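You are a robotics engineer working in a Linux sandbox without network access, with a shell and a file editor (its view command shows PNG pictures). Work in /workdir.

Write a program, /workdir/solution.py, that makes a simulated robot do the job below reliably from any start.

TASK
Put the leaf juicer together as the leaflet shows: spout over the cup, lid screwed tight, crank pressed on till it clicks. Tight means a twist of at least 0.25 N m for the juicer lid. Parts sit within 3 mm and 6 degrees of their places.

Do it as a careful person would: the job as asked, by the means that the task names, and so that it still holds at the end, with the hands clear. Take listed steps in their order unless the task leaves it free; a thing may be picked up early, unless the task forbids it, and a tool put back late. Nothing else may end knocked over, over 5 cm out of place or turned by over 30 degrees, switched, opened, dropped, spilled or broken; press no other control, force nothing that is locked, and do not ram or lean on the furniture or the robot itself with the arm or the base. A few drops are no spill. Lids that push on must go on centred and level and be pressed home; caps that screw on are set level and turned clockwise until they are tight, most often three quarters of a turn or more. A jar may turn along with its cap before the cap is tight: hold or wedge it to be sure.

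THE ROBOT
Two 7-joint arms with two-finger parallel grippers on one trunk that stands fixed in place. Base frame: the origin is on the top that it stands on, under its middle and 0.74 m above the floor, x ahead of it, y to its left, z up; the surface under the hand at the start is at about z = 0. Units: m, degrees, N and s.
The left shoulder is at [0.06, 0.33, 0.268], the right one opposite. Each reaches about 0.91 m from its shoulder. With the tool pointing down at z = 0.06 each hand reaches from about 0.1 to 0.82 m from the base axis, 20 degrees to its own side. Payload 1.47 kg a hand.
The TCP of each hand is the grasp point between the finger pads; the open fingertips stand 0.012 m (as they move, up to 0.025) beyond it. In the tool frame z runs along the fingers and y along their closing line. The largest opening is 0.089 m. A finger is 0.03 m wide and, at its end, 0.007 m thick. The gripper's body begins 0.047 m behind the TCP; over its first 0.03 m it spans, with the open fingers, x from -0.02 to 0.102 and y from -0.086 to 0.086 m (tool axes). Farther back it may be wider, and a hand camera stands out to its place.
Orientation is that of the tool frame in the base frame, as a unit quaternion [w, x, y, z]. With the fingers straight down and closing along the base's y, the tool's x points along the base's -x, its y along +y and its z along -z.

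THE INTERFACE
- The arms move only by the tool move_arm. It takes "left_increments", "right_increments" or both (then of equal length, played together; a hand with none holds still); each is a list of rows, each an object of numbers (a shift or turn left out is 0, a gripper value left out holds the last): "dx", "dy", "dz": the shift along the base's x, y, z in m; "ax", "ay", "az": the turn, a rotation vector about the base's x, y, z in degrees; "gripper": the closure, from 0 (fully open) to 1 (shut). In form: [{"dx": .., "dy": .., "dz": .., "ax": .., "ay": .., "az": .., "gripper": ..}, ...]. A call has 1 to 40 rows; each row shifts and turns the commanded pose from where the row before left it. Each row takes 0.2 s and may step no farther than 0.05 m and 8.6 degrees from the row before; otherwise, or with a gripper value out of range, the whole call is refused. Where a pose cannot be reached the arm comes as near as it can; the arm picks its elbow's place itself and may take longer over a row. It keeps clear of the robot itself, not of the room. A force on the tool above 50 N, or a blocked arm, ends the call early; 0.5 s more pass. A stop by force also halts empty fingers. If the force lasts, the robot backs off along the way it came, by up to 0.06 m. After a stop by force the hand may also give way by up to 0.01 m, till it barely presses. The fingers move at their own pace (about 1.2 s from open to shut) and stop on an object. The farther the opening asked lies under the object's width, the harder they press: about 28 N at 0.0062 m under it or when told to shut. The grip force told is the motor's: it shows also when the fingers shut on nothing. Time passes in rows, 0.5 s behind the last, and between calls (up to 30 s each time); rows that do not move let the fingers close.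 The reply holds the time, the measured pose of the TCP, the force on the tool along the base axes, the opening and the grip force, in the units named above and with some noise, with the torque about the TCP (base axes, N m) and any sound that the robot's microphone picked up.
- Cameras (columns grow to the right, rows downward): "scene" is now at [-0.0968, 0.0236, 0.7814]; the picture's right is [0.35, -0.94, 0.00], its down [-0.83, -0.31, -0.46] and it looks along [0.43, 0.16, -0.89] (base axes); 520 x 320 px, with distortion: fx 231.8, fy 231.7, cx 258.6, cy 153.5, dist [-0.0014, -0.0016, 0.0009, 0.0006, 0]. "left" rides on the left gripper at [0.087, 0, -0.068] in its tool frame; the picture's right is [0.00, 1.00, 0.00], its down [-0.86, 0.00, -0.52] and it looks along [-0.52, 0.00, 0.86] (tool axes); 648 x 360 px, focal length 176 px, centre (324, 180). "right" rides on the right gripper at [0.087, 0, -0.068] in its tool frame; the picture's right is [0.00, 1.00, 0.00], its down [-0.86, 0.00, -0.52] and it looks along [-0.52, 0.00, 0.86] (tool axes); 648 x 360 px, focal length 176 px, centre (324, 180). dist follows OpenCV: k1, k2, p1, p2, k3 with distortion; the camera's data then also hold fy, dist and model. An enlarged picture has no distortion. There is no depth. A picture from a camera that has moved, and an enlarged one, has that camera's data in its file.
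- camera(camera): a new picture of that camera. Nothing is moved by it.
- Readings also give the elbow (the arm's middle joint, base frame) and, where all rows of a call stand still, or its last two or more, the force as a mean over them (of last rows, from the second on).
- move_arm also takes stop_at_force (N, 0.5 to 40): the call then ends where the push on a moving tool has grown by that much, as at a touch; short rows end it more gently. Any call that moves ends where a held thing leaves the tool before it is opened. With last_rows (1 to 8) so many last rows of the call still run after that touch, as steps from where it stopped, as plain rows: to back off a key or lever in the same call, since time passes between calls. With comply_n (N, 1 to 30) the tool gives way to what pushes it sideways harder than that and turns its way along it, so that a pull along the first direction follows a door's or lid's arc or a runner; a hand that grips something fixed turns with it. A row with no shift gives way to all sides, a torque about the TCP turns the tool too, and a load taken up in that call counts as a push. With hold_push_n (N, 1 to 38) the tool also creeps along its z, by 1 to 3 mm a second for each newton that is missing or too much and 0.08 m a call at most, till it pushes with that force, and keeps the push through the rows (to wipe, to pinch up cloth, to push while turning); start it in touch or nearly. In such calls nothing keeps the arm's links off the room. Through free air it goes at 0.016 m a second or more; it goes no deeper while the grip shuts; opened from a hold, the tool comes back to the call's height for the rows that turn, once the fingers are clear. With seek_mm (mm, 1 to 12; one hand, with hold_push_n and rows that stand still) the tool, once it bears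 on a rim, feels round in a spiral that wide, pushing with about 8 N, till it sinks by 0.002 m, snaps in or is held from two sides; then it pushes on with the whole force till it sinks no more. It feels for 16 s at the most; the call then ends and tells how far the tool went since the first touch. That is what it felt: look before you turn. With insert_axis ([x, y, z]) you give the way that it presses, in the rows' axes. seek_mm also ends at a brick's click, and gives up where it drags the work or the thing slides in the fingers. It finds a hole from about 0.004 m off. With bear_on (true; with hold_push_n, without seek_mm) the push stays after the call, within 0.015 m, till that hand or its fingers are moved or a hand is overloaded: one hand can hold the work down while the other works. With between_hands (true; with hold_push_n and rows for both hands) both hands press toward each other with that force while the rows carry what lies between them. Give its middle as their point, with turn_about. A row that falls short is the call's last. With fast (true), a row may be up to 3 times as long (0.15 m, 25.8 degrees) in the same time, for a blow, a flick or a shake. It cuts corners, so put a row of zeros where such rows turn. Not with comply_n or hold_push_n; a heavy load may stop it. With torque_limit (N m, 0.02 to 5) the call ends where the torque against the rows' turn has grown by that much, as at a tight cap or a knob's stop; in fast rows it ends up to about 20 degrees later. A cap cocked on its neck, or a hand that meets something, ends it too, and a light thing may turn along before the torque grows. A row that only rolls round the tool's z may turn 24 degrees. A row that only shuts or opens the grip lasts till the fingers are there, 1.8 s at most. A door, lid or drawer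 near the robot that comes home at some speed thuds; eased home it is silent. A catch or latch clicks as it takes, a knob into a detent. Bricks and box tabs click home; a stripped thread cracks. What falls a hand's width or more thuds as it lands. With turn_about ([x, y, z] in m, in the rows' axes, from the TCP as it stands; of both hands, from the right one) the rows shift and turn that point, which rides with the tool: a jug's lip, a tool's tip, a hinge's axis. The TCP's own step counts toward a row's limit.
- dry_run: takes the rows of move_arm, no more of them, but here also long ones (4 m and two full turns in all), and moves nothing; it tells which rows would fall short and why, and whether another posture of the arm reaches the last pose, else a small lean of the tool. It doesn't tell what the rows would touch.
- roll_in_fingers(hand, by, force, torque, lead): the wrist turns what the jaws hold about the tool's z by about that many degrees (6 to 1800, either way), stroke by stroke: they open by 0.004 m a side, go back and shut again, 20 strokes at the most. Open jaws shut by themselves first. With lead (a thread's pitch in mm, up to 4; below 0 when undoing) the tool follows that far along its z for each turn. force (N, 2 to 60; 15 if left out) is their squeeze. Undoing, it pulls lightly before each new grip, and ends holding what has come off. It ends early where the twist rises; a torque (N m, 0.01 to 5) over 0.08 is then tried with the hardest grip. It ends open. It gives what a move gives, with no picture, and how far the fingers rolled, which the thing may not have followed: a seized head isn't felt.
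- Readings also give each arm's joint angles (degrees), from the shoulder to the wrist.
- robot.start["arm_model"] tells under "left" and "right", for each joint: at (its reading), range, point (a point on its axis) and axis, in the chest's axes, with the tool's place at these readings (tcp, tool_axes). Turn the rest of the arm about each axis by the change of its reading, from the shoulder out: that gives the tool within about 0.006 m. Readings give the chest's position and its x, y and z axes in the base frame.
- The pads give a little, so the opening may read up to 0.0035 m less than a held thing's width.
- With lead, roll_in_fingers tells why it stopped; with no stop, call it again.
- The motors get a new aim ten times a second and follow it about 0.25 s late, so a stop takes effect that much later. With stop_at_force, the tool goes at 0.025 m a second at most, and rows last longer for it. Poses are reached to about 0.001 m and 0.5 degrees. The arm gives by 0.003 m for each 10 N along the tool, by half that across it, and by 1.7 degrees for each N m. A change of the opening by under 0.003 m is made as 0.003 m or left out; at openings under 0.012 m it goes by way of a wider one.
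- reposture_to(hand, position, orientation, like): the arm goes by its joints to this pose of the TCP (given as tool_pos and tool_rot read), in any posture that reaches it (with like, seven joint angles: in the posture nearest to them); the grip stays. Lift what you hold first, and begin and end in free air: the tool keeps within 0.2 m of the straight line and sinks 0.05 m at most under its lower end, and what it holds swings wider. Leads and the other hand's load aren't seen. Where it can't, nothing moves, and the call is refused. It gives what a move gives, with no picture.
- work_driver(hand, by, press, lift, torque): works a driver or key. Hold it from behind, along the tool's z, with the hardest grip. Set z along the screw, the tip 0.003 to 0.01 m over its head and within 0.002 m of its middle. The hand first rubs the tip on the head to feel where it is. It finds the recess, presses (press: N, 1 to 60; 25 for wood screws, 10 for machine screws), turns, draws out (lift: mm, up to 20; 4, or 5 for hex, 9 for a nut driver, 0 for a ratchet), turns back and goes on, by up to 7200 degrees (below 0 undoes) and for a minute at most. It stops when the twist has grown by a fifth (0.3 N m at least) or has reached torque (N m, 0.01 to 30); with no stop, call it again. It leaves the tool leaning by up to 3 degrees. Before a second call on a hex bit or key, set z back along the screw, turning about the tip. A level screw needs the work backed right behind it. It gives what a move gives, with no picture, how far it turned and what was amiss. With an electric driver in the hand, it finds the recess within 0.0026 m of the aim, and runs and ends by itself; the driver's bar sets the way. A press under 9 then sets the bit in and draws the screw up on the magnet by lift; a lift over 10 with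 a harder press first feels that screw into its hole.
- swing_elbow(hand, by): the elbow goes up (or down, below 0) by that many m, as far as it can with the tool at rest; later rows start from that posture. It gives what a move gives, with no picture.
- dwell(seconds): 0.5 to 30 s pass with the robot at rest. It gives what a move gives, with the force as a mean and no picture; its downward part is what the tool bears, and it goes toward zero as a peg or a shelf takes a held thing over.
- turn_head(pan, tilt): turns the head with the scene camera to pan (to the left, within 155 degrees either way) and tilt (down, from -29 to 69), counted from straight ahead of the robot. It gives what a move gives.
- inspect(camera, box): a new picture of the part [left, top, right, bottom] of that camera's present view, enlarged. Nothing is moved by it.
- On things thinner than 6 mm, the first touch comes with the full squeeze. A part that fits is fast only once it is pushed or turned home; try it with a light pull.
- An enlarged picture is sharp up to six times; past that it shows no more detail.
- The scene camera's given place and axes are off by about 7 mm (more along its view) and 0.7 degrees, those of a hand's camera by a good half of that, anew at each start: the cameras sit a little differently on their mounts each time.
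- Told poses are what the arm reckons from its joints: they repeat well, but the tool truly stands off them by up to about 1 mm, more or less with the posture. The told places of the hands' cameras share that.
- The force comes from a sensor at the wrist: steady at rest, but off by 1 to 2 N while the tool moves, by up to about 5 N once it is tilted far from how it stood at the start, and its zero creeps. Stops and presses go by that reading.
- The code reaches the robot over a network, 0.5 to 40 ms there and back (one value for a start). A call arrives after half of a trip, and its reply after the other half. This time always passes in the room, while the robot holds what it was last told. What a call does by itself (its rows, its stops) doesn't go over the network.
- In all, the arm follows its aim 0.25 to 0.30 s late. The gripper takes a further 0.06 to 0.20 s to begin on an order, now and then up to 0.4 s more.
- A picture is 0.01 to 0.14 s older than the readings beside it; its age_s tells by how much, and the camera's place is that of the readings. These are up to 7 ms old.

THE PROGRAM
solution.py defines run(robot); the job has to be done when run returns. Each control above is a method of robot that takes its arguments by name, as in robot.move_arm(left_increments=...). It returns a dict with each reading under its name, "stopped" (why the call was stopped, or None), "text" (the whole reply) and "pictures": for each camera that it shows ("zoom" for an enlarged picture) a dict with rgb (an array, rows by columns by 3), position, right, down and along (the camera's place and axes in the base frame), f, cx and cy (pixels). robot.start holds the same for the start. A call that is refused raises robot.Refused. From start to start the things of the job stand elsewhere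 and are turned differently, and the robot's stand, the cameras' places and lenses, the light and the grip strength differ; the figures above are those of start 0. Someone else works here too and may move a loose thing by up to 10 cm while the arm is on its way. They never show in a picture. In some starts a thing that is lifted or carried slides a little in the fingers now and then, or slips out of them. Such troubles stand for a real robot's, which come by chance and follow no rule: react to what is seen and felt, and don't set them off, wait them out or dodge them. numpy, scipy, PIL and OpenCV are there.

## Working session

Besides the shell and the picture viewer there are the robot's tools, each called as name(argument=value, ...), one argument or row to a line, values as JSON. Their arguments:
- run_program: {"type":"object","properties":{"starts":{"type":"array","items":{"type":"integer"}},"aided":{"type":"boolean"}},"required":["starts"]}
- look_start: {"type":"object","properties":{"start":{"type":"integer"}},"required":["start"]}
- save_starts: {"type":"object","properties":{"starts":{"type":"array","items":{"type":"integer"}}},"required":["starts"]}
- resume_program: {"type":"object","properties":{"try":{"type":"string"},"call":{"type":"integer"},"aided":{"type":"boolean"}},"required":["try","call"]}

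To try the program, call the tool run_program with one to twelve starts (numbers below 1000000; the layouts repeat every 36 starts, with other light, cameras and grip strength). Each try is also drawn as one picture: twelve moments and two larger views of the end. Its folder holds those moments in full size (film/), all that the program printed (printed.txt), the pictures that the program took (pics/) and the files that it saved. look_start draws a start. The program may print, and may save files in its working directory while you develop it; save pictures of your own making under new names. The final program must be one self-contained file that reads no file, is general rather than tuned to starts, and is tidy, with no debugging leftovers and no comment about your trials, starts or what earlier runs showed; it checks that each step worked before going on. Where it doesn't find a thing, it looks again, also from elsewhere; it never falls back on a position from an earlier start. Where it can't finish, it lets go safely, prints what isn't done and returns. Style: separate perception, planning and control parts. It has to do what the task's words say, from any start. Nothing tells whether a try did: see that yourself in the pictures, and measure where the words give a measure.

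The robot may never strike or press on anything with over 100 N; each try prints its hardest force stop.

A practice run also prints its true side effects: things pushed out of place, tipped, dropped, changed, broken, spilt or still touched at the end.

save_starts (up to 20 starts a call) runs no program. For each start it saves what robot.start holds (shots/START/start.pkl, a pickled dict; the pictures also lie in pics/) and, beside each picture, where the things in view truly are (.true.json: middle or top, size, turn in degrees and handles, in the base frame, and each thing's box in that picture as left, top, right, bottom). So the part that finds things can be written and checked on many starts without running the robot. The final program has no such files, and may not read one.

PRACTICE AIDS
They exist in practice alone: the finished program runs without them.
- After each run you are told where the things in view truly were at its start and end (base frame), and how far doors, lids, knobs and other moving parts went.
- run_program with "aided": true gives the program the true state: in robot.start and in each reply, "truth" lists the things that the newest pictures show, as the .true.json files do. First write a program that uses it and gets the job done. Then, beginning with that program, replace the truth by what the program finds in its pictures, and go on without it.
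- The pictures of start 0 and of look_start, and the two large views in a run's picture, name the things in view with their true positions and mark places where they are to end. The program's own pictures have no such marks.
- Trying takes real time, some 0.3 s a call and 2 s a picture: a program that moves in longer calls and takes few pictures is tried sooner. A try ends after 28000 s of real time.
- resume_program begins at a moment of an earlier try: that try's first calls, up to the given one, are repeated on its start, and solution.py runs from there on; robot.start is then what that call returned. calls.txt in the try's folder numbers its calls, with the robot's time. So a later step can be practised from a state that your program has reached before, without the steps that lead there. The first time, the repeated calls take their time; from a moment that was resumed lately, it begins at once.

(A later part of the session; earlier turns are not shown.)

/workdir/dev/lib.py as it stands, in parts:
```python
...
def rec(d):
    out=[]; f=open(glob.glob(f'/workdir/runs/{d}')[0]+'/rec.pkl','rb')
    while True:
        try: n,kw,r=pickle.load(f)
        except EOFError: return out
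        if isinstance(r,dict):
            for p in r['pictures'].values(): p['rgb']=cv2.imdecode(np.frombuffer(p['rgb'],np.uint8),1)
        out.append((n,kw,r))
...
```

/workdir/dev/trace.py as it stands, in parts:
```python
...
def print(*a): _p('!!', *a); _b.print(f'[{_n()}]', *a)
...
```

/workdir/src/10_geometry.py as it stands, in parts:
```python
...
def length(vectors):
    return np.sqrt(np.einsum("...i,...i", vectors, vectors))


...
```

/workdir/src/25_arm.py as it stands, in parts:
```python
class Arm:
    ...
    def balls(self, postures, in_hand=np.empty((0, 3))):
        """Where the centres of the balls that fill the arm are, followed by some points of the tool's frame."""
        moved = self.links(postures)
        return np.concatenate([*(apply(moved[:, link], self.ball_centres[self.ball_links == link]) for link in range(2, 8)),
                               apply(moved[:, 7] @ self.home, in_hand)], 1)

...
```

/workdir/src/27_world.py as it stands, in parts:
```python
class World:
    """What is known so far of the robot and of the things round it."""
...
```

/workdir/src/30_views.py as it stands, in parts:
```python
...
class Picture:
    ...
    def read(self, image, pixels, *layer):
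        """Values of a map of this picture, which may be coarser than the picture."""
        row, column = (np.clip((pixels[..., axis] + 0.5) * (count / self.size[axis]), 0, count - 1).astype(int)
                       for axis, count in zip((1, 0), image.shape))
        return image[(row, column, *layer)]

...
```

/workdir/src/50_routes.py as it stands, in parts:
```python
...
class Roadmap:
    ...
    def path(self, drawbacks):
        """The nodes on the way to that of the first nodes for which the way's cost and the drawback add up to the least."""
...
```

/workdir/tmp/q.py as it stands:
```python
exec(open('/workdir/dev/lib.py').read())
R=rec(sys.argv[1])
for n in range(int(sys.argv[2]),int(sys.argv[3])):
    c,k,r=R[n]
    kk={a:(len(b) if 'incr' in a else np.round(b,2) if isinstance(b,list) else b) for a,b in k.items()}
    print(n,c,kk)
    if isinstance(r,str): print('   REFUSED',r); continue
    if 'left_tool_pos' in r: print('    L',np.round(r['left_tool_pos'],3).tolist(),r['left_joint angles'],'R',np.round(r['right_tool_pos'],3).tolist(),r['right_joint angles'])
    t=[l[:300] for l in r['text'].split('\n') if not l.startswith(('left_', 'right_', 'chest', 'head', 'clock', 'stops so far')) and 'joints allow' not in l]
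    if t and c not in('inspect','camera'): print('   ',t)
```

```bash
cd /workdir; dev/t 033_start58 196 225 190; python3 tmp/q.py 033_start58 204 206 | cut -c1-330; echo; dev/t 033_start59 205 232 190;  python3 tmp/q.py 033_start59 214 220 | cut -c1-330
```

```text
[205] !!    [refused] reposture_to it found no way there; nothing moved
[206] !! Trouble: the left arm was stopped on its way.
[210]   go left 4 [ 81. -14.   0. 134. -21.  76. -47.] off 3
[212]   load basket agr 0.82 v1.0 d [-0.7 -0.   0.8] [ 0.1 -0.4 -0.1] [197.6  28.5 148.6] yaw 90 tilt 0.1
[214]   touched 3.9 above target [197.2  28.8   0.9] yaw 90 tilt 0.2
[216] plan basket right pitch 0 0 seat cost 2.0 (0.0 0.5) 0.9s
[218]   go left 1 [ 30.  -7.   0. 103.  -0.  84. -65.] off 1
[220]   go right 2 [ 69. -16.   0. 134.   0.  62.  99.] off 3
[223] identify right basket [197.1  28.4] -> ('basket', '[196.5  29.3   0. ] yaw 90 tilt 0.0') (bas 0 0.81) 
204 reposture_to {'hand': 'left', 'position': array([ 0.19, -0.19,  0.28]), 'orientation': array([ 0.16,  0.47,  0.86, -0.1 ]), 'like': array([  77.72,   -2.35,    0.  ,  118.09,   -9.89,   43.58, -153.76])}
    L [0.194, -0.195, 0.282] [81.4, -2.2, -3.6, 117.9, -10.1, 43.8, -153.5] R [0.191, -0.312, 0.525] [-44.9, -71.7, -11.7, 125.4, 37.8, 111.8, 96.6]
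205 reposture_to {'hand': 'left', 'position': array([ 0.22, -0.23,  0.26]), 'orientation': array([ 0.19,  0.49,  0.84, -0.11]), 'like': array([  75.96,    4.7 ,    0.  ,  115.66,  -11.3 ,   36.02, -156.44])}
   REFUSED it found no way there; nothing moved

[205]   load basket agr 0.81 v1.0 d [-0. -0.  0.] [ 0.   0.1 -0. ] [256.8 201.7 153.7] yaw -75 tilt 0.2
[205]   locate bowl agr 0.79 v0.6 d [ 0.  -0.1  0.1] [-0.2 -0.   0.1] [256.7 201.7  78.1] yaw -135 tilt 0.2
[207]   touched 4.9 above target [256.7 202.   97.9] yaw -75 tilt 0.2
[212]   locate basket agr 0.74 v0.8 d [-0.2  0.6 -0.6] [-0.2  0.1  0. ] [256.6 202.3  96.4] yaw -75 tilt 0.2
[212]   locate basket agr 0.72 v0.8 d [-0.2  0.9 -1. ] [-0.2  0.1  0. ] [256.6 202.6  96. ] yaw -75 tilt 0.2
[212] plan seal ring right pitch 0 0 seat cost 1.5 (0.4 0.0) 0.5s
[214]   go left 1 [ 29. -87. -12. 115. -13.  72.  32.] off 90
[215] !!    [refused] reposture_to it found no way there; nothing moved
[216]   go right 1 [ 57.  49.  35.  58. -26.  80.  41.] off 18
[219] identify right seal ring [217.2 332.3] -> ('seal ring', '[215.3 334.7   0. ] yaw -0 tilt 0.0') (sea 0 0.93) 
[220] !! Trouble: the right hand didn't get where it should.
[221] plan seal ring right pitch 0 0 seat cost 2.7 (2.1 0.0) 0.5s
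[224]   go left 2 [ 30.  -7.   0. 103.  -0.  84.   0.] off 1
[225]   go right 1 [ 59.  53.  35.  50. -27.  84.  10.] off 2
[228] identify right seal ring [215.3 334.7] -> ('seal ring', '[215.3 334.5   0. ] yaw -0 tilt 0.0') (sea 0 0.95) 
214 reposture_to {'hand': 'left', 'position': array([0.18, 0.42, 0.69]), 'orientation': array([0.29, 0.77, 0.13, 0.56]), 'like': array([ 29.23, -86.53, -11.79, 114.97, -13.25,  71.9 ,  32.08])}
    L [0.176, 0.423, 0.69] [-61.0, -51.7, -25.7, 108.9, 64.1, 110.5, -26.7] R [0.343, 0.007, 0.36] [48.4, -7.2, 1.5, 103.2, 0.3, 84.0, 64.8]
215 reposture_to {'hand': 'right', 'position': array([0.23, 0.32, 0.19]), 'orientation': array([-0.  ,  0.92,  0.38,  0.  ]), 'like': array([ 56.81,  48.81,  35.  ,  57.7 , -25.96,  80.27,  41.28])}
   REFUSED it found no way there; nothing moved
216 move_arm {'right_increments': 24}
    L [0.177, 0.423, 0.69] [-61.0, -51.7, -25.7, 108.9, 64.1, 110.4, -26.7] R [0.238, 0.31, 0.2] [65.0, 43.7, 17.4, 60.1, -13.0, 78.0, 37.1]
    ['right hand out of reach, approached as far as the arm can: row 24 (row 24: the arm would meet the other arm; short by 0.011 m and 2.0 degrees)']
217 dwell {'seconds': 0.5}
    L [0.177, 0.423, 0.69] [-61.0, -51.7, -25.7, 108.9, 64.1, 110.4, -26.7] R [0.237, 0.31, 0.2] [65.0, 43.6, 17.4, 60.2, -13.0, 77.9, 37.2]
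218 camera {'camera': 'right'}
219 inspect {'camera': 'right', 'box': array([246, 105, 354, 165])}
```

```bash
cd /workdir; dev/t 033_start90 125 150 190 | grep -v "  go"; dev/t 033_start90 218 240 190| grep -v "  go"; grep plan runs/033_start90/trace.txt | cut -c1-160; dev/t 033_start56 160 180 190| grep -v "  go"
```

```text
[128] identify left bowl [419.6 392.8] -> ('bowl', '[412.4 376.5   0. ] yaw 173 tilt 0.0') (bow 0 0.66) (bow 0 0.59) (bow 0 0.53) (bas 0 0.52) 
[128] plan bowl left pitch 0 0 seat cost 0.5 (0.0 0.0) 0.4s
[132] identify left bowl [396.4 378.4] -> ('bowl', '[413.4 377.5   0. ] yaw 80 tilt 0.0') (bow 0 0.72) (bow 0 0.70) (bow 0 0.63) (bow 0 0.60) 
[132] plan bowl left pitch 0 0 seat cost 0.6 (0.0 0.0) 0.4s
[138]   locate bowl agr 0.59 v1.0 d [-0.  -1.2  0. ] [-0.1  0.3  1.1] [413.4 376.4   0. ] yaw 81 tilt 0.3
[138] !! Trouble: the spout isn't where it seemed to be.
[140] plan bowl left pitch 0 0 seat cost 2.1 (1.5 0.2) 0.3s
[145] identify left bowl [416.1 393.4] -> ('bowl', '[412.9 376.    0. ] yaw -154 tilt 0.0') (bow 0 0.76) (bow 0 0.67) (bas 0 0.54) (bow 0 0.49) 
[145] plan bowl left pitch 0 0 seat cost 2.1 (1.5 0.0) 0.4s
[149] identify left bowl [398.4 369. ] -> ('bowl', '[413.5 378.    0. ] yaw -155 tilt 0.0') (bow 0 0.82) (bow 0 0.67) (bow 0 0.60) (bow 0 0.59) 
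[218]   locate basket agr 0.81 v0.8 d [-0.4  0.1 -0.1] [-0.4  0.2  0. ] [326.8 345.4  96.9] yaw -30 tilt 0.4
[218]   locate basket agr 0.82 v0.8 d [-1.3  0.4 -0.1] [-0.2  1.1  0. ] [326.  345.7  96.9] yaw -30 tilt 1.1
[218] plan seal ring left pitch 0 0 seat cost 0.7 (0.0 0.0) 0.1s
[223] identify left seal ring [482.6 473.3] -> ('seal ring', '[482.5 473.8   0. ] yaw 0 tilt 0.0') (sea 0 0.88) 
[228]   locate seal ring agr 0.11 v0.9 d [ 2.  -0.9 -0.1] [ 0. -0. -0.] [484.4 472.9  -0.1] yaw 0 tilt 0.0
[228] !! Trouble: the seal ring isn't under the hand.
[235] identify left seal ring [387.3 478.9] -> ('seal ring', '[388.3 482.1   0. ] yaw 0 tilt 0.0') (sea 0 0.87) 
[235] plan seal ring left pitch 0 0 seat cost 0.5 (0.0 0.0) 0.2s
[240] identify left seal ring [388.3 482.1] -> ('seal ring', '[389.4 480.1   0. ] yaw -0 tilt 0.0') (sea 0 0.88) 
[40] plan cup right pitch -25 0 seat cost 2.1 (0.6 0.4) 0.9s
[46] plan cup right pitch -25 0 seat cost 1.4 (0.5 0.4) 1.0s
[80] plan sieve right pitch 0 0 seat cost 0.5 (0.0 0.0) 0.8s
[85] plan sieve right pitch 0 0 seat cost 0.4 (0.0 0.0) 0.8s
[117] plan bowl left pitch 0 0 seat cost 0.8 (0.0 0.0) 0.3s
[124] plan bowl left pitch 0 0 seat cost 0.7 (0.0 0.0) 0.4s
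[128] plan bowl left pitch 0 0 seat cost 0.5 (0.0 0.0) 0.4s
[132] plan bowl left pitch 0 0 seat cost 0.6 (0.0 0.0) 0.4s
[140] plan bowl left pitch 0 0 seat cost 2.1 (1.5 0.2) 0.3s
[145] plan bowl left pitch 0 0 seat cost 2.1 (1.5 0.0) 0.4s
[185] plan basket left pitch 0 0 seat cost 0.6 (0.0 0.0) 0.4s
[218] plan seal ring left pitch 0 0 seat cost 0.7 (0.0 0.0) 0.1s
[235] plan seal ring left pitch 0 0 seat cost 0.5 (0.0 0.0) 0.2s
[271] plan auger left pitch 0 0 seat cost 1.6 (0.0 0.0) 0.3s
[308] plan lid left pitch -25 0 stage [255.4 142.7   0. ] yaw 0 tilt 0.0 cost 5.8 (0.7 0.4) 1.3s
[341] plan lid left pitch 0 0 seat cost 0.8 (0.3 0.0) 0.1s
[422] plan crank right pitch 90 -90 stage [216.9  86.8  11. ] yaw 180 tilt 90.0 cost 17.1 (0.0 0.0) 70.1s
[448] plan crank right pitch 65 0 stage [168.1 136.    0. ] yaw -60 tilt 0.0 cost 13.1 (1.9 1.5) 0.8s
[475] plan crank left pitch 0 0 seat cost 6.2 (3.3 0.0) 0.1s
[161] identify left basket [703.5 524. ] -> ('basket', '[723.5 551.1   0. ] yaw 0 tilt 0.0') (bas 0 0.83) 
[161] plan basket left pitch -25 0 seat cost 1.6 (0.4 0.4) 0.3s
[165] identify left basket [723.5 551.1] -> ('basket', '[723.3 552.    0. ] yaw 0 tilt 0.0') (bas 0 0.82) 
[170]   locate basket agr 0.21 v1.0 d [ 0.  -0.4  0.2] [-0. -0.  0.] [723.3 551.7   0.2] yaw 0 tilt 0.0
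[170] !! Trouble: the basket isn't under the hand.
[177] identify left basket [639.6 550.7] -> ('basket', '[639.4 549.8   0. ] yaw -0 tilt 0.0') (bas 0 0.83) (bas 180 0.70) 
[177] plan basket left pitch 0 0 seat cost 0.7 (0.0 0.0) 0.4s
```

```bash
cd /workdir; cat src/25_arm.py | sed -n 1,80p; cat > tmp/off.py <<'EOF'
exec(open('/workdir/dev/lib.py').read())
tot=0
for d in sorted(glob.glob('/workdir/runs/03[0-3]_*')+glob.glob('/workdir/runs/029_*')):
    f=open(d+'/rec.pkl','rb'); n=-1; w=None
    while True:
        try: c,k,r=pickle.load(f)
        except EOFError: break
        n+=1
        if n==0: w=World(r)
        if c!='reposture_to': continue
        tot+=1; s=k['hand']
        if isinstance(r,str): print(os.path.basename(d),n,'REFUSED',s,np.round(k['like'])); continue
        if r['stopped']: continue
        q=np.radians([k['like'],r[s+'_joint angles']]); b=w.arms[s].balls(q); e=length(b[0]-b[1]).max()
        if e>0.04: print(os.path.basename(d),n,s,'%.3f'%e,np.round(k['like']),np.round(r[s+'_joint angles']))
print(tot)
EOF
python3 tmp/off.py 2>&1 | cut -c1-200
```

```text
class Arm:
    """One arm's chain of joints. Postures are rows of seven angles in radians."""

    def __init__(self, model, chest):
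        points = apply(chest, model["point"])
        self.axes = unit(np.array(model["axis"])) @ chest[:3, :3].T
        self.home = chest @ pose(model["tcp"], Rotation.from_matrix(np.transpose(model["tool_axes"])).as_matrix())
        for joint, angle in enumerate(model["at"]):
            undo = pose(points[joint]) @ turn(self.axes[joint], -angle) @ pose(-points[joint])
            points[joint:], self.home = apply(undo, points[joint:]), undo @ self.home
            self.axes[joint:] = self.axes[joint:] @ undo[:3, :3].T
        self.points, self.shoulder = points, points[1]
        self.foot = shift(*self.shoulder[:2])
        self.handed, self.outward = np.sign(self.axes[0, 2]), np.sign(self.shoulder[1])
        self.roll_turn = np.sign(self.axes[6] @ self.home[:3, 2]) * np.eye(7)[6]   # rolls the tool about its z
        self.limits = np.radians(model["range"]).T
        self.skews = np.cross(np.eye(3), self.axes[:, None])
        balls = [(link, self.shoulder + np.multiply(place, (MM, self.handed * MM, MM)), radius * MM)
                 for link, start, end, radius in ARM_RODS
                 for place in np.linspace(start, end, int(np.linalg.norm(np.subtract(end, start)) / 40) + 2)]
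        self.ball_links, self.ball_centres, self.ball_radii = map(np.array, zip(*balls))

    def links(self, postures):
        """How each link has moved from where it is when the arm stands straight up."""
        moved = np.tile(np.eye(4), (len(postures), 8, 1, 1))
        angles = postures[:, :, None, None]
        spins = np.eye(3) + np.sin(angles) * self.skews + (1 - np.cos(angles)) * (self.skews @ self.skews)
        moved[:, 1:, :3, :3] = spins
        moved[:, 1:, :3, 3] = self.points - (spins @ self.points[..., None])[..., 0]
        for joint in range(1, 7):
            moved[:, joint + 1] = moved[:, joint] @ moved[:, joint + 1]
        return moved

    def tools(self, postures):
        return self.links(postures)[:, 7] @ self.home

    def balls(self, postures, in_hand=np.empty((0, 3))):
        """Where the centres of the balls that fill the arm are, followed by some points of the tool's frame."""
        moved = self.links(postures)
        return np.concatenate([*(apply(moved[:, link], self.ball_centres[self.ball_links == link]) for link in range(2, 8)),
                               apply(moved[:, 7] @ self.home, in_hand)], 1)

    def solve(self, targets, postures, rounds=8, locked=()):
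        """Postures that put the tool on the targets with the least turning, and whether each does."""
        for _ in range(rounds):
            moved = self.links(postures)
            tools, spins = moved[:, 7] @ self.home, moved[:, :7, :3, :3]
            axes = (spins @ self.axes[..., None])[..., 0]
            levers = tools[:, None, :3, 3] - moved[:, :7, :3, 3] - (spins @ self.points[..., None])[..., 0]
            effects = np.concatenate([np.cross(axes, levers), 0.3 * axes], 2)
            effects[:, list(locked)] = 0
            twists = Rotation.from_matrix(targets[:, :3, :3] @ tools[:, :3, :3].transpose(0, 2, 1)).as_rotvec()
            errors = np.c_[targets[:, :3, 3] - tools[:, :3, 3], 0.3 * twists]
            damped = effects.transpose(0, 2, 1) @ effects + 1e-4 * np.eye(6)
            steps = (effects @ np.linalg.solve(damped, errors[..., None]))[..., 0]
            postures = postures + steps / np.maximum(1, abs(steps).max(1, keepdims=True) / 0.5)
        return postures, np.linalg.norm(errors, axis=1) < 0.5 * MM

    def postures(self, targets, swivel):
        """Elbow-up postures for the targets, with the upper arm rolled by this angle."""
        away = targets[:, :3, 3] - 0.25 * targets[:, :3, 2] - self.shoulder
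        seeds = np.tile(np.radians([0, 0, swivel, 110, 0, 70, 0]), (len(targets), 1))
        seeds[:, 0] = self.handed * np.arctan2(away[:, 1], away[:, 0]) - 0.7 * seeds[:, 2]
        roll = self.tools(seeds)[:, :3, :3].transpose(0, 2, 1) @ targets[:, :3, :3]
        seeds += np.arctan2(roll[:, 1, 0] - roll[:, 0, 1], roll[:, 0, 0] + roll[:, 1, 1])[:, None] * self.roll_turn
        postures, solved = self.solve(targets, seeds, 16, locked=[2])
        return np.radians(wrap(np.degrees(postures))), solved

    def past_mast(self, postures):
        """Whether the hand has swung inward as far as the mast, or farther."""
        x, y = (self.tools(postures)[:, :2, 3] - self.shoulder[:2]).T
        return np.degrees(np.arctan2(self.outward * y, x)) < -95

    def slack(self, postures):
        """How many degrees the nearest joint stop is away."""
        return np.degrees(np.minimum(postures - self.limits[0], self.limits[1] - postures)).min(-1)
031_start40 125 REFUSED left [65. 46.  0. 53. -0. 80. 20.]
033_start58 189 right 0.380 [ 39. -87.  -6. 129.  -9.  91. 159.] [-45. -72. -12. 125.  38. 112.  97.]
033_start58 205 REFUSED left [  76.    5.    0.  116.  -11.   36. -156.]
033_start58 437 left 0.181 [ 67.   6.   0. 134.  10. -50. -96.] [  98.   -9.  -33.  122. -167.   25.   73.]
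033_start58 438 left 0.181 [ 67.  24.   0. 135.   7. -69. -93.] [  80.    2.  -15.  133. -173.   45.   85.]
033_start59 214 left 0.381 [ 29. -87. -12. 115. -13.  72.  32.] [-61. -52. -26. 109.  64. 110. -27.]
033_start59 215 REFUSED right [ 57.  49.  35.  58. -26.  80.  41.]
033_start61 39 left 0.061 [  58.  -70.  -32.  114.  -35.  114. -126.] [  46.  -63.  -32.  115.  -29.  107. -134.]
2424
```

```bash
cd /workdir; wc -l src/*.py; cat src/50_routes.py | cut -c1-200
```

```text
   324 src/10_geometry.py
   105 src/20_models.py
   121 src/22_things.py
    78 src/25_arm.py
    89 src/27_world.py
   211 src/30_views.py
    68 src/35_fit.py
   239 src/40_detect.py
   164 src/45_eyes.py
   245 src/50_routes.py
   362 src/55_grasps.py
   144 src/60_control.py
   535 src/70_job.py
  2685 total


# ======================================================================================
# Planning: ways through the air
# ======================================================================================

LOW_THINGS = 0.11      # no loose part stands higher
TALL_THINGS = 0.28     # nor does the leaflet
MARGIN = 0.025         # kept from everything on the way
CARRY_LEG = 0.07       # a part is carried in legs no longer than this, so that it isn't flung if it slips
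SCATTER = np.radians([12, 12, 12, 15, 8, 8, 40])   # of the postures that are tried near a route's ends
MOST_BRIDGES = 4


class NoWay(Trouble):
    """An arm can't get to where it is wanted."""


def high_postures(arm, radii, bearings, rolls):
    """Postures with the hand high up and pointing down, at bearings from the shoulder that count outward."""
    radius, bearing, roll = grid(radii, bearings, rolls).T
    tools = flat_pose(*arm.shoulder[:2], 0.36, bearing * arm.outward) @ flat_pose(radius, 0, 0, 180 + roll) @ TOOL_DOWN
    postures, solved = arm.postures(tools, 0)
    return postures[solved & (arm.slack(postures) > 4)]


class Airspace:
    """Finds postures and routes that keep an arm, its hand and its load clear of everything."""

    def __init__(self, world):
        self.world = world
        self.dice = np.random.default_rng(0)
        self.perches = {side: high_postures(arm, [0.21, 0.3, 0.44, 0.58], range(-130, 171, 20), [-135, -65, 0, 65, 135])
                        for side, arm in world.arms.items()}
        self.parkings = {side: high_postures(arm, [0.3, 0.55], range(-10, 171, 20), [0]) for side, arm in world.arms.items()}

    def balls(self, side, postures, opening=None):
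        """Balls that wrap the arm, its hand and its load in each posture: centres, radii and link numbers."""
        arm = self.world.arms[side]
        if side in self.world.loads and opening is None:
            part, grasp = self.world.loads[side]
            centres, radii = hand_balls(self.world.openings[side])
            centres, radii = np.vstack([centres, apply(grasp, part.shape.middle)]), np.r_[radii, part.shape.radius]
        else:
            centres, radii = hand_balls(opening or WIDEST)
        return arm.balls(postures, centres), np.r_[arm.ball_radii, radii], np.r_[arm.ball_links, np.full(len(radii), 8)]

    def tall_things(self):
        tall = [(thing.shape, frame) for thing, frame in self.world.places.items()
                if apply(frame, thing.shape.skin)[:, 2].max() > LOW_THINGS]
        return tall + [(WALLS, self.world.table)]

    def rooms(self, centres, radii, links, solids):
        """For each posture, the room left to each solid, to the robot's stands and to the arm itself."""
        outer, wrist, upper = links >= 4, links >= 6, links <= 3
        rooms = [(shape.gap(frame, centres) - radii).min(1) for shape, frame in solids]
        rooms.append((room_at(centres[:, outer], self.world.keep_outs()) - radii[outer]).min(1))
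        rooms.append((gaps_between(centres[:, wrist], centres[:, upper], radii[upper]) - radii[wrist, None]).min((1, 2)))
        return np.transpose(rooms)

    def flight_rooms(self, centres, radii, links, solids):
        """As `rooms`, and the height over what may stand on the table as well."""
        floor = np.where((links >= 4) & (leaflet not in self.world.places), TALL_THINGS, LOW_THINGS)
        return np.c_[self.rooms(centres, radii, links, solids), (centres[..., 2] - radii - floor).min(1)]

    def wrapped(self, side, postures):
        """An arm in all of these postures at once, as a placed shape."""
        centres, radii, _ = self.balls(side, postures)
        return Shape(Balls(centres.reshape(-1, 3), np.tile(radii, len(postures)))), np.eye(4)

    def free_perches(self, side, solids):
        perches = self.perches[side]
        return perches[self.flight_rooms(*self.balls(side, perches), solids).min(1) > 1.5 * MARGIN]

    def routes(self, side, stops, later=()):
        """A route that takes the other arm out of the way, if need be, and this arm's route to the first stop.

        The other arm has to be clear of all the stops, and had best be clear of the way to the later ones too.
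        """
        present = self.world.postures[side]
        aside = Roadmap(self, other(side), present)
        legs = itertools.pairwise([present, *stops, *later])
        way = np.vstack([np.linspace(a, b, int(effort(b - a) / 0.3) + 2) for a, b in legs])
        centres, radii, _ = self.balls(other(side), aside.nodes)
        needed, wanted = (np.array([(shape.gap(frame, balls) - radii).min() for balls in centres])
                          for shape, frame in (self.wrapped(side, np.array(stops)), self.wrapped(side, way)))
        drawbacks = np.where(needed > 0.012, 80 * np.maximum(0, 0.06 - needed) + 25 * np.maximum(0, 0.06 - wanted), np.inf)
        drawbacks += 5 * aside.arm.past_mast(aside.nodes) + 2 * (centres[:, -1, 0] < -0.15)
        drawbacks[1:aside.first_perch] += 1
        for _ in range(3):
            retreat = aside.path(drawbacks)
            if retreat is None:
                break
            try:
                return aside.legs(retreat), self.route(side, stops[0], aside.nodes[retreat[-1]])
            except NoWay:
                drawbacks[length(aside.nodes[:len(drawbacks), :4] - aside.nodes[retreat[-1], :4]) < 0.5] = np.inf
        raise NoWay(f"the {side} arm has no free way")

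    def route(self, side, goal, beside):
        """An arm's route to a posture while the other arm stands in the posture `beside`."""
        roadmap = Roadmap(self, side, beside, goal)
        path = roadmap.path([np.inf, 0])
        if path is None:
            raise NoWay(f"the {side} arm has no free way")
        return roadmap.legs(path)

    def route_home(self, side):
        """A route that takes an arm back to its own side, as far as that is possible."""
        roadmap = Roadmap(self, side, self.world.postures[other(side)])
        home = high_postures(roadmap.arm, [0.4], [30], [0])
        return roadmap.legs(roadmap.path(5 * effort((roadmap.nodes - home) * (np.arange(7) < 6))) or [])

    def room_beside(self, side, centres, radii):
        """For the balls of an arm in some postures, the most room that the other arm can leave them."""
        near = (length(centres - self.world.arms[other(side)].shoulder) < 0.35).any(1)
        room = np.full(len(centres), 0.2)
        if near.any():
            parked, sizes, links = self.balls(other(side), np.vstack([self.world.postures[other(side)], self.parkings[other(side)]]), WIDEST)
            free = np.r_[True, self.flight_rooms(parked[1:], sizes, links, self.tall_things()).min(1) > MARGIN]
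            room[near] = np.max([(gaps_between(centres[near], balls[links < 5], sizes[links < 5]) - radii[:, None]).min((1, 2))
                                 for balls in parked[free]], axis=0)
        return room

    def lookouts(self, points):
        """For postures of either arm: the side, the posture, and how well its camera sees each point."""
        screens = self.world.things() + self.world.stands()
        found = []
        for side, arm in self.world.arms.items():
            perches = self.free_perches(side, self.tall_things())
            perches = perches[~arm.past_mast(perches)]
            for posture, camera in zip(perches, arm.tools(perches) @ CAMERA_MOUNT):
                x, y, z = apply(inverse(camera), points).T
                ranges = np.linalg.norm(points - camera[:3, 3], axis=1)
                seen = (abs(x) < 1.3 * z) & (y > -0.85 * z) & (y < 0.1 * z) & (ranges < 0.65)
                if seen.any():
                    seen[seen] = np.isinf(range_to(screens, camera[:3, 3], unit(points[seen] - camera[:3, 3])))
                    found.append((side, posture, seen * (1.2 - ranges)))
        return found


class Roadmap:
    """Postures of an arm, the present one and any goal first, joined by straight lines of the joints.

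    The other arm stands in the posture `beside`. A line is checked only when a path is to use it.
    """

    def __init__(self, airspace, side, beside, *goal):
        self.airspace, self.side, self.arm = airspace, side, airspace.world.arms[side]
        self.solids = airspace.tall_things() + [airspace.wrapped(other(side), beside[None])]
        ends = np.array([airspace.world.postures[side], *goal])
        self.end_balls = airspace.balls(side, ends)
        self.end_rooms = airspace.flight_rooms(*self.end_balls, self.solids)
        self.nodes, self.costs = ends, 0.5 + effort(ends - ends[:, None])
        self.passable = functools.cache(self.check_line)
        raised, solved = self.arm.solve(shift(z=0.12) @ self.arm.tools(ends), ends)
        self.add(np.vstack([raised[solved], self.scattered(np.repeat(ends, 60, 0))]))
        self.first_perch = len(self.nodes)
        self.add(airspace.free_perches(side, self.solids))

    def scattered(self, postures):
        return postures + self.airspace.dice.normal(size=postures.shape) * SCATTER

    def add(self, postures):
        """Enters those of these postures that keep the margin. Each is joined to the ends and to its neighbours."""
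        known, ends = len(self.nodes), len(self.end_rooms)
        self.nodes = np.vstack([self.nodes, postures[(self.arm.slack(postures) > 4) & self.clear(postures)]])
        costs = 0.5 + effort(self.nodes - self.nodes[:, None])
        between = costs[ends:, ends:]
        between[between > 1.5] = np.inf
        costs[:known, :known] = self.costs
        self.costs = costs

    def bridge(self, wanted):
        """Adds postures round the narrowest gaps between the start's part of the map and that of the wanted nodes."""
        near, far = (self.nodes[np.isfinite(dijkstra(self.costs, indices=ends, min_only=True))] for ends in ([0], wanted))
        gaps = effort(near[:, None] - far)
        first, second = np.unravel_index(np.argsort(gaps, axis=None)[:30].repeat(10), gaps.shape)
        line = near[first] + self.airspace.dice.random((len(first), 1)) * (far[second] - near[first])
        self.add((line + self.scattered(line)) / 2)

    def clear(self, postures):
        """Whether each posture keeps the margin, which is smaller near an end that has less room itself."""
        balls = self.airspace.balls(self.side, postures)
        away = length(balls[0][:, None] - self.end_balls[0]).mean(2)
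        needed = np.minimum(MARGIN, (self.end_rooms + 0.1 * away[..., None]).min(1) - 4 * MM)
        return (self.airspace.flight_rooms(*balls, self.solids) >= needed).all(1)

    def check_line(self, first, second):
        return self.clear(joint_line(self.nodes[first], self.nodes[second])).all()

    def path(self, drawbacks):
        """The nodes on the way to that of the first nodes for which the way's cost and the drawback add up to the least."""
        wanted, bridges = np.flatnonzero(np.isfinite(drawbacks)), 0
        for _ in range(2000 if len(wanted) else 0):
            totals, before = dijkstra(self.costs, indices=0, return_predecessors=True)
            totals = totals[:len(drawbacks)] + drawbacks
            if np.isinf(totals).all():
                if bridges == MOST_BRIDGES:
                    break
                if bridges:
                    self.bridge(wanted)
                else:
                    self.add(self.scattered(np.repeat(self.airspace.world.tracks[self.side], 20, 0)))
                bridges += 1
                continue
            path = [np.argmin(totals)]
            while path[0] != 0:
                path.insert(0, before[path[0]])
            blocked = [(a, b) for a, b in itertools.pairwise(path) if not self.passable(a, b)]
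            if not blocked:
                return path
            for a, b in blocked:
                self.costs[a, b] = self.costs[b, a] = np.inf
        return None

    def legs(self, path):
        """The postures to go through along a path, with its needless corners cut."""
        if len(path) < 2:
            return []
        reach = max(index for index in range(1, len(path)) if self.passable(path[0], path[index]))
        longest = CARRY_LEG if self.side in self.airspace.world.loads else np.inf
        return short_legs(self.arm, self.nodes[path[0]], self.nodes[path[reach]], longest) + self.legs(path[reach:])


def other(side):
    return SIDES[1 - SIDES.index(side)]


def effort(turns):
    """How much of a move these joint turns are; the last joint counts least."""
    return length(turns * (1, 1, 1, 1, 0.6, 0.6, 0.35))


def joint_line(start, end):
    return np.linspace(start, end, int(effort(end - start) / 0.06) + 2)


def short_legs(arm, start, end, longest):
    """Cuts a line of the joints into legs in which the tool neither swings wide nor sags."""
    path, halfway = arm.tools(np.linspace(start, end, 9))[:, :3, 3], (start + end) / 2
    wide = length(path - np.linspace(path[0], path[-1], 9)).max()
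    if wide < 0.13 and path[:, 2].min() > path[[0, -1], 2].min() - 0.025 and length(path - path[0]).max() < longest:
        return [end]
    return short_legs(arm, start, halfway, longest) + short_legs(arm, halfway, end, longest)
```

```bash
cd /workdir; cat src/60_control.py | cut -c1-200
```

```text
# ======================================================================================
# Control: moving the arms and the fingers
# ======================================================================================

class Lost(Trouble):
    """A part has left the fingers or its place, through no fault of the plan."""

    weight = 0.5


class Link:
    """The robot's controls. Each reply keeps the world up to date."""

    def __init__(self, robot, world):
        self.robot, self.world = robot, world
        self.settled = True

    def __call__(self, control, **arguments):
        try:
            reply = getattr(self.robot, control)(**arguments)
        except self.robot.Refused as refusal:
            raise Trouble(f"{control} was refused: {refusal}") from refusal
        if "left_tool_pos" in reply:
            self.world.read(reply)
            self.settled = control == "dwell"
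        return reply

    def settle(self):
        if not self.settled:
            self("dwell", seconds=0.5)


class Motion:
    def __init__(self, link, world, airspace):
        self.link, self.world, self.airspace = link, world, airspace
        self.asked = dict.fromkeys(SIDES, WIDEST)

    def fingers(self, side, opening):
        opening = float(np.clip(opening, 0, WIDEST))
        if opening != self.asked[side] or abs(opening - self.world.openings[side]) > 2 * MM:
            self.asked[side] = opening
            self.link("move_arm", **{f"{side}_increments": [{"gripper": 1 - opening / WIDEST}]})

    def grasp(self, side, grip):
        """Shuts the fingers hard. Tells whether they stopped on something as wide as this grip."""
        self.fingers(side, (grip.width - 10) * MM)
        return -4.5 < self.world.openings[side] / MM - grip.width < 3

    def check_loads(self):
        for side, (part, _) in self.world.loads.items():
            if self.world.openings[side] < self.asked[side] + 2.5 * MM:
                self.world.lose(self.world.unload(side))
                raise Lost(f"the {part.name} slipped out of the fingers")

    def rows(self, side, rows, **options):
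        """Plays rows of twists. Tells whether something stopped them, and gives the last reply's text."""
        names = ("dx", "dy", "dz", "ax", "ay", "az")
        rows = [dict(zip(names, map(float, np.r_[row[:3], np.degrees(row[3:])]))) for row in rows]
        for first in range(0, len(rows), 40):
            reply = self.link("move_arm", **{f"{side}_increments": rows[first:first + 40]}, **options)
            self.check_loads()
            if reply["stopped"]:
                break
        return bool(reply["stopped"]), reply["text"]

    def glide(self, side, target, step=0.03, **options):
        """Takes the tool straight toward a pose. Tells whether something stopped it."""
        return self.rows(side, rows_between(self.world.tools[side], target, step), **options)[0]

    def reach(self, side, target, step=0.03):
        """Takes the tool straight to a pose through free air."""
        if self.glide(side, target, step) or distance(self.world.tools[side], target) > 5 * MM:
            raise Trouble(f"the {side} hand didn't get where it should")

    def lower(self, side, target, gentle=0.006, force=4):
        """Takes the tool to a pose below, slowly over the last stretch. Tells whether it touched something."""
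        start = self.world.tools[side]
        if start[2, 3] - target[2, 3] > gentle + MM:
            near = shift(z=gentle) @ target
            rows = rows_between(start, near, 0.005) + rows_between(near, target, 0.0015)
        else:
            rows = rows_between(start, target, 0.0015)
        return self.rows(side, rows, stop_at_force=force)[0]

    def ease(self, side, way):
        """Shifts the tool by a vector, gently at first."""
        start = self.world.tools[side]
        eased = pose(unit(way) * min(length(way), 0.016)) @ start
        self.rows(side, rows_between(start, eased, 0.008) + rows_between(eased, pose(way) @ start, 0.025))

    def rise(self, side, height):
        """Takes the tool straight up to this height."""
        way = height - self.world.tools[side][2, 3]
        if way > MM:
            self.ease(side, way * Z_AXIS)

    def back_off(self, side, site):
        """Takes the tool out along a site's straight way, if it is on that way."""
        outward, left = unit((site.entry - site.tool)[:3, 3]), (site.entry - self.world.tools[side])[:3, 3]
        if left @ outward > MM and length(np.cross(left, outward)) < 0.06:
            self.ease(side, left @ outward * outward)

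    def press(self, side, force, rows=10, **options):
        """Pushes along the fingers with this force for a while. Gives the reply's text."""
        return self.rows(side, np.zeros((rows, 6)), hold_push_n=force, **options)[1]

    def feel_for_hole(self, side):
        self.press(side, 8, seek_mm=3, insert_axis=[0, 0, -1])

    def travel(self, side, stops, later=()):
        """Takes an arm through the air to the first of some postures, and the other one out of the way of all."""
        try:
            retreat, advance = self.airspace.routes(side, stops, later)
        except NoWay:
            self.follow(side, self.airspace.route_home(side))
            retreat, advance = self.airspace.routes(side, stops, later)
        self.follow(other(side), retreat)
        self.follow(side, advance)

    def follow(self, side, route):
        arm = self.world.arms[side]
        for posture in route:
            tool = arm.tools(posture[None])[0]
            try:
                stopped = self.link("reposture_to", hand=side, position=tool[:3, 3].tolist(),
                                    orientation=np.roll(Rotation.from_matrix(tool[:3, :3]).as_quat(), 1).tolist(),
                                    like=np.degrees(posture).tolist())["stopped"]
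            except Trouble:
                path = arm.tools(joint_line(self.world.postures[side], posture))
                stopped, _ = self.rows(side, [row for a, b in zip(path, path[1:]) for row in rows_between(a, b, 0.04)])
            if effort(posture - self.world.tracks[side][-1]) > 0.3:
                self.world.tracks[side].append(posture)
            self.check_loads()
            if stopped or distance(self.world.tools[side], tool) > 0.02:
                raise Trouble(f"the {side} arm was stopped on its way")


def rows_between(start, end, step):
    """Equal twists, along and about the base's axes, that lead from one pose to another."""
    twist = np.r_[end[:3, 3] - start[:3, 3], twist_of(end @ inverse(start))[3:]]
    count = int(max(np.linalg.norm(twist[:3]) / step, np.degrees(np.linalg.norm(twist[3:])) / 7)) + 1
    return [twist / count] * count
```

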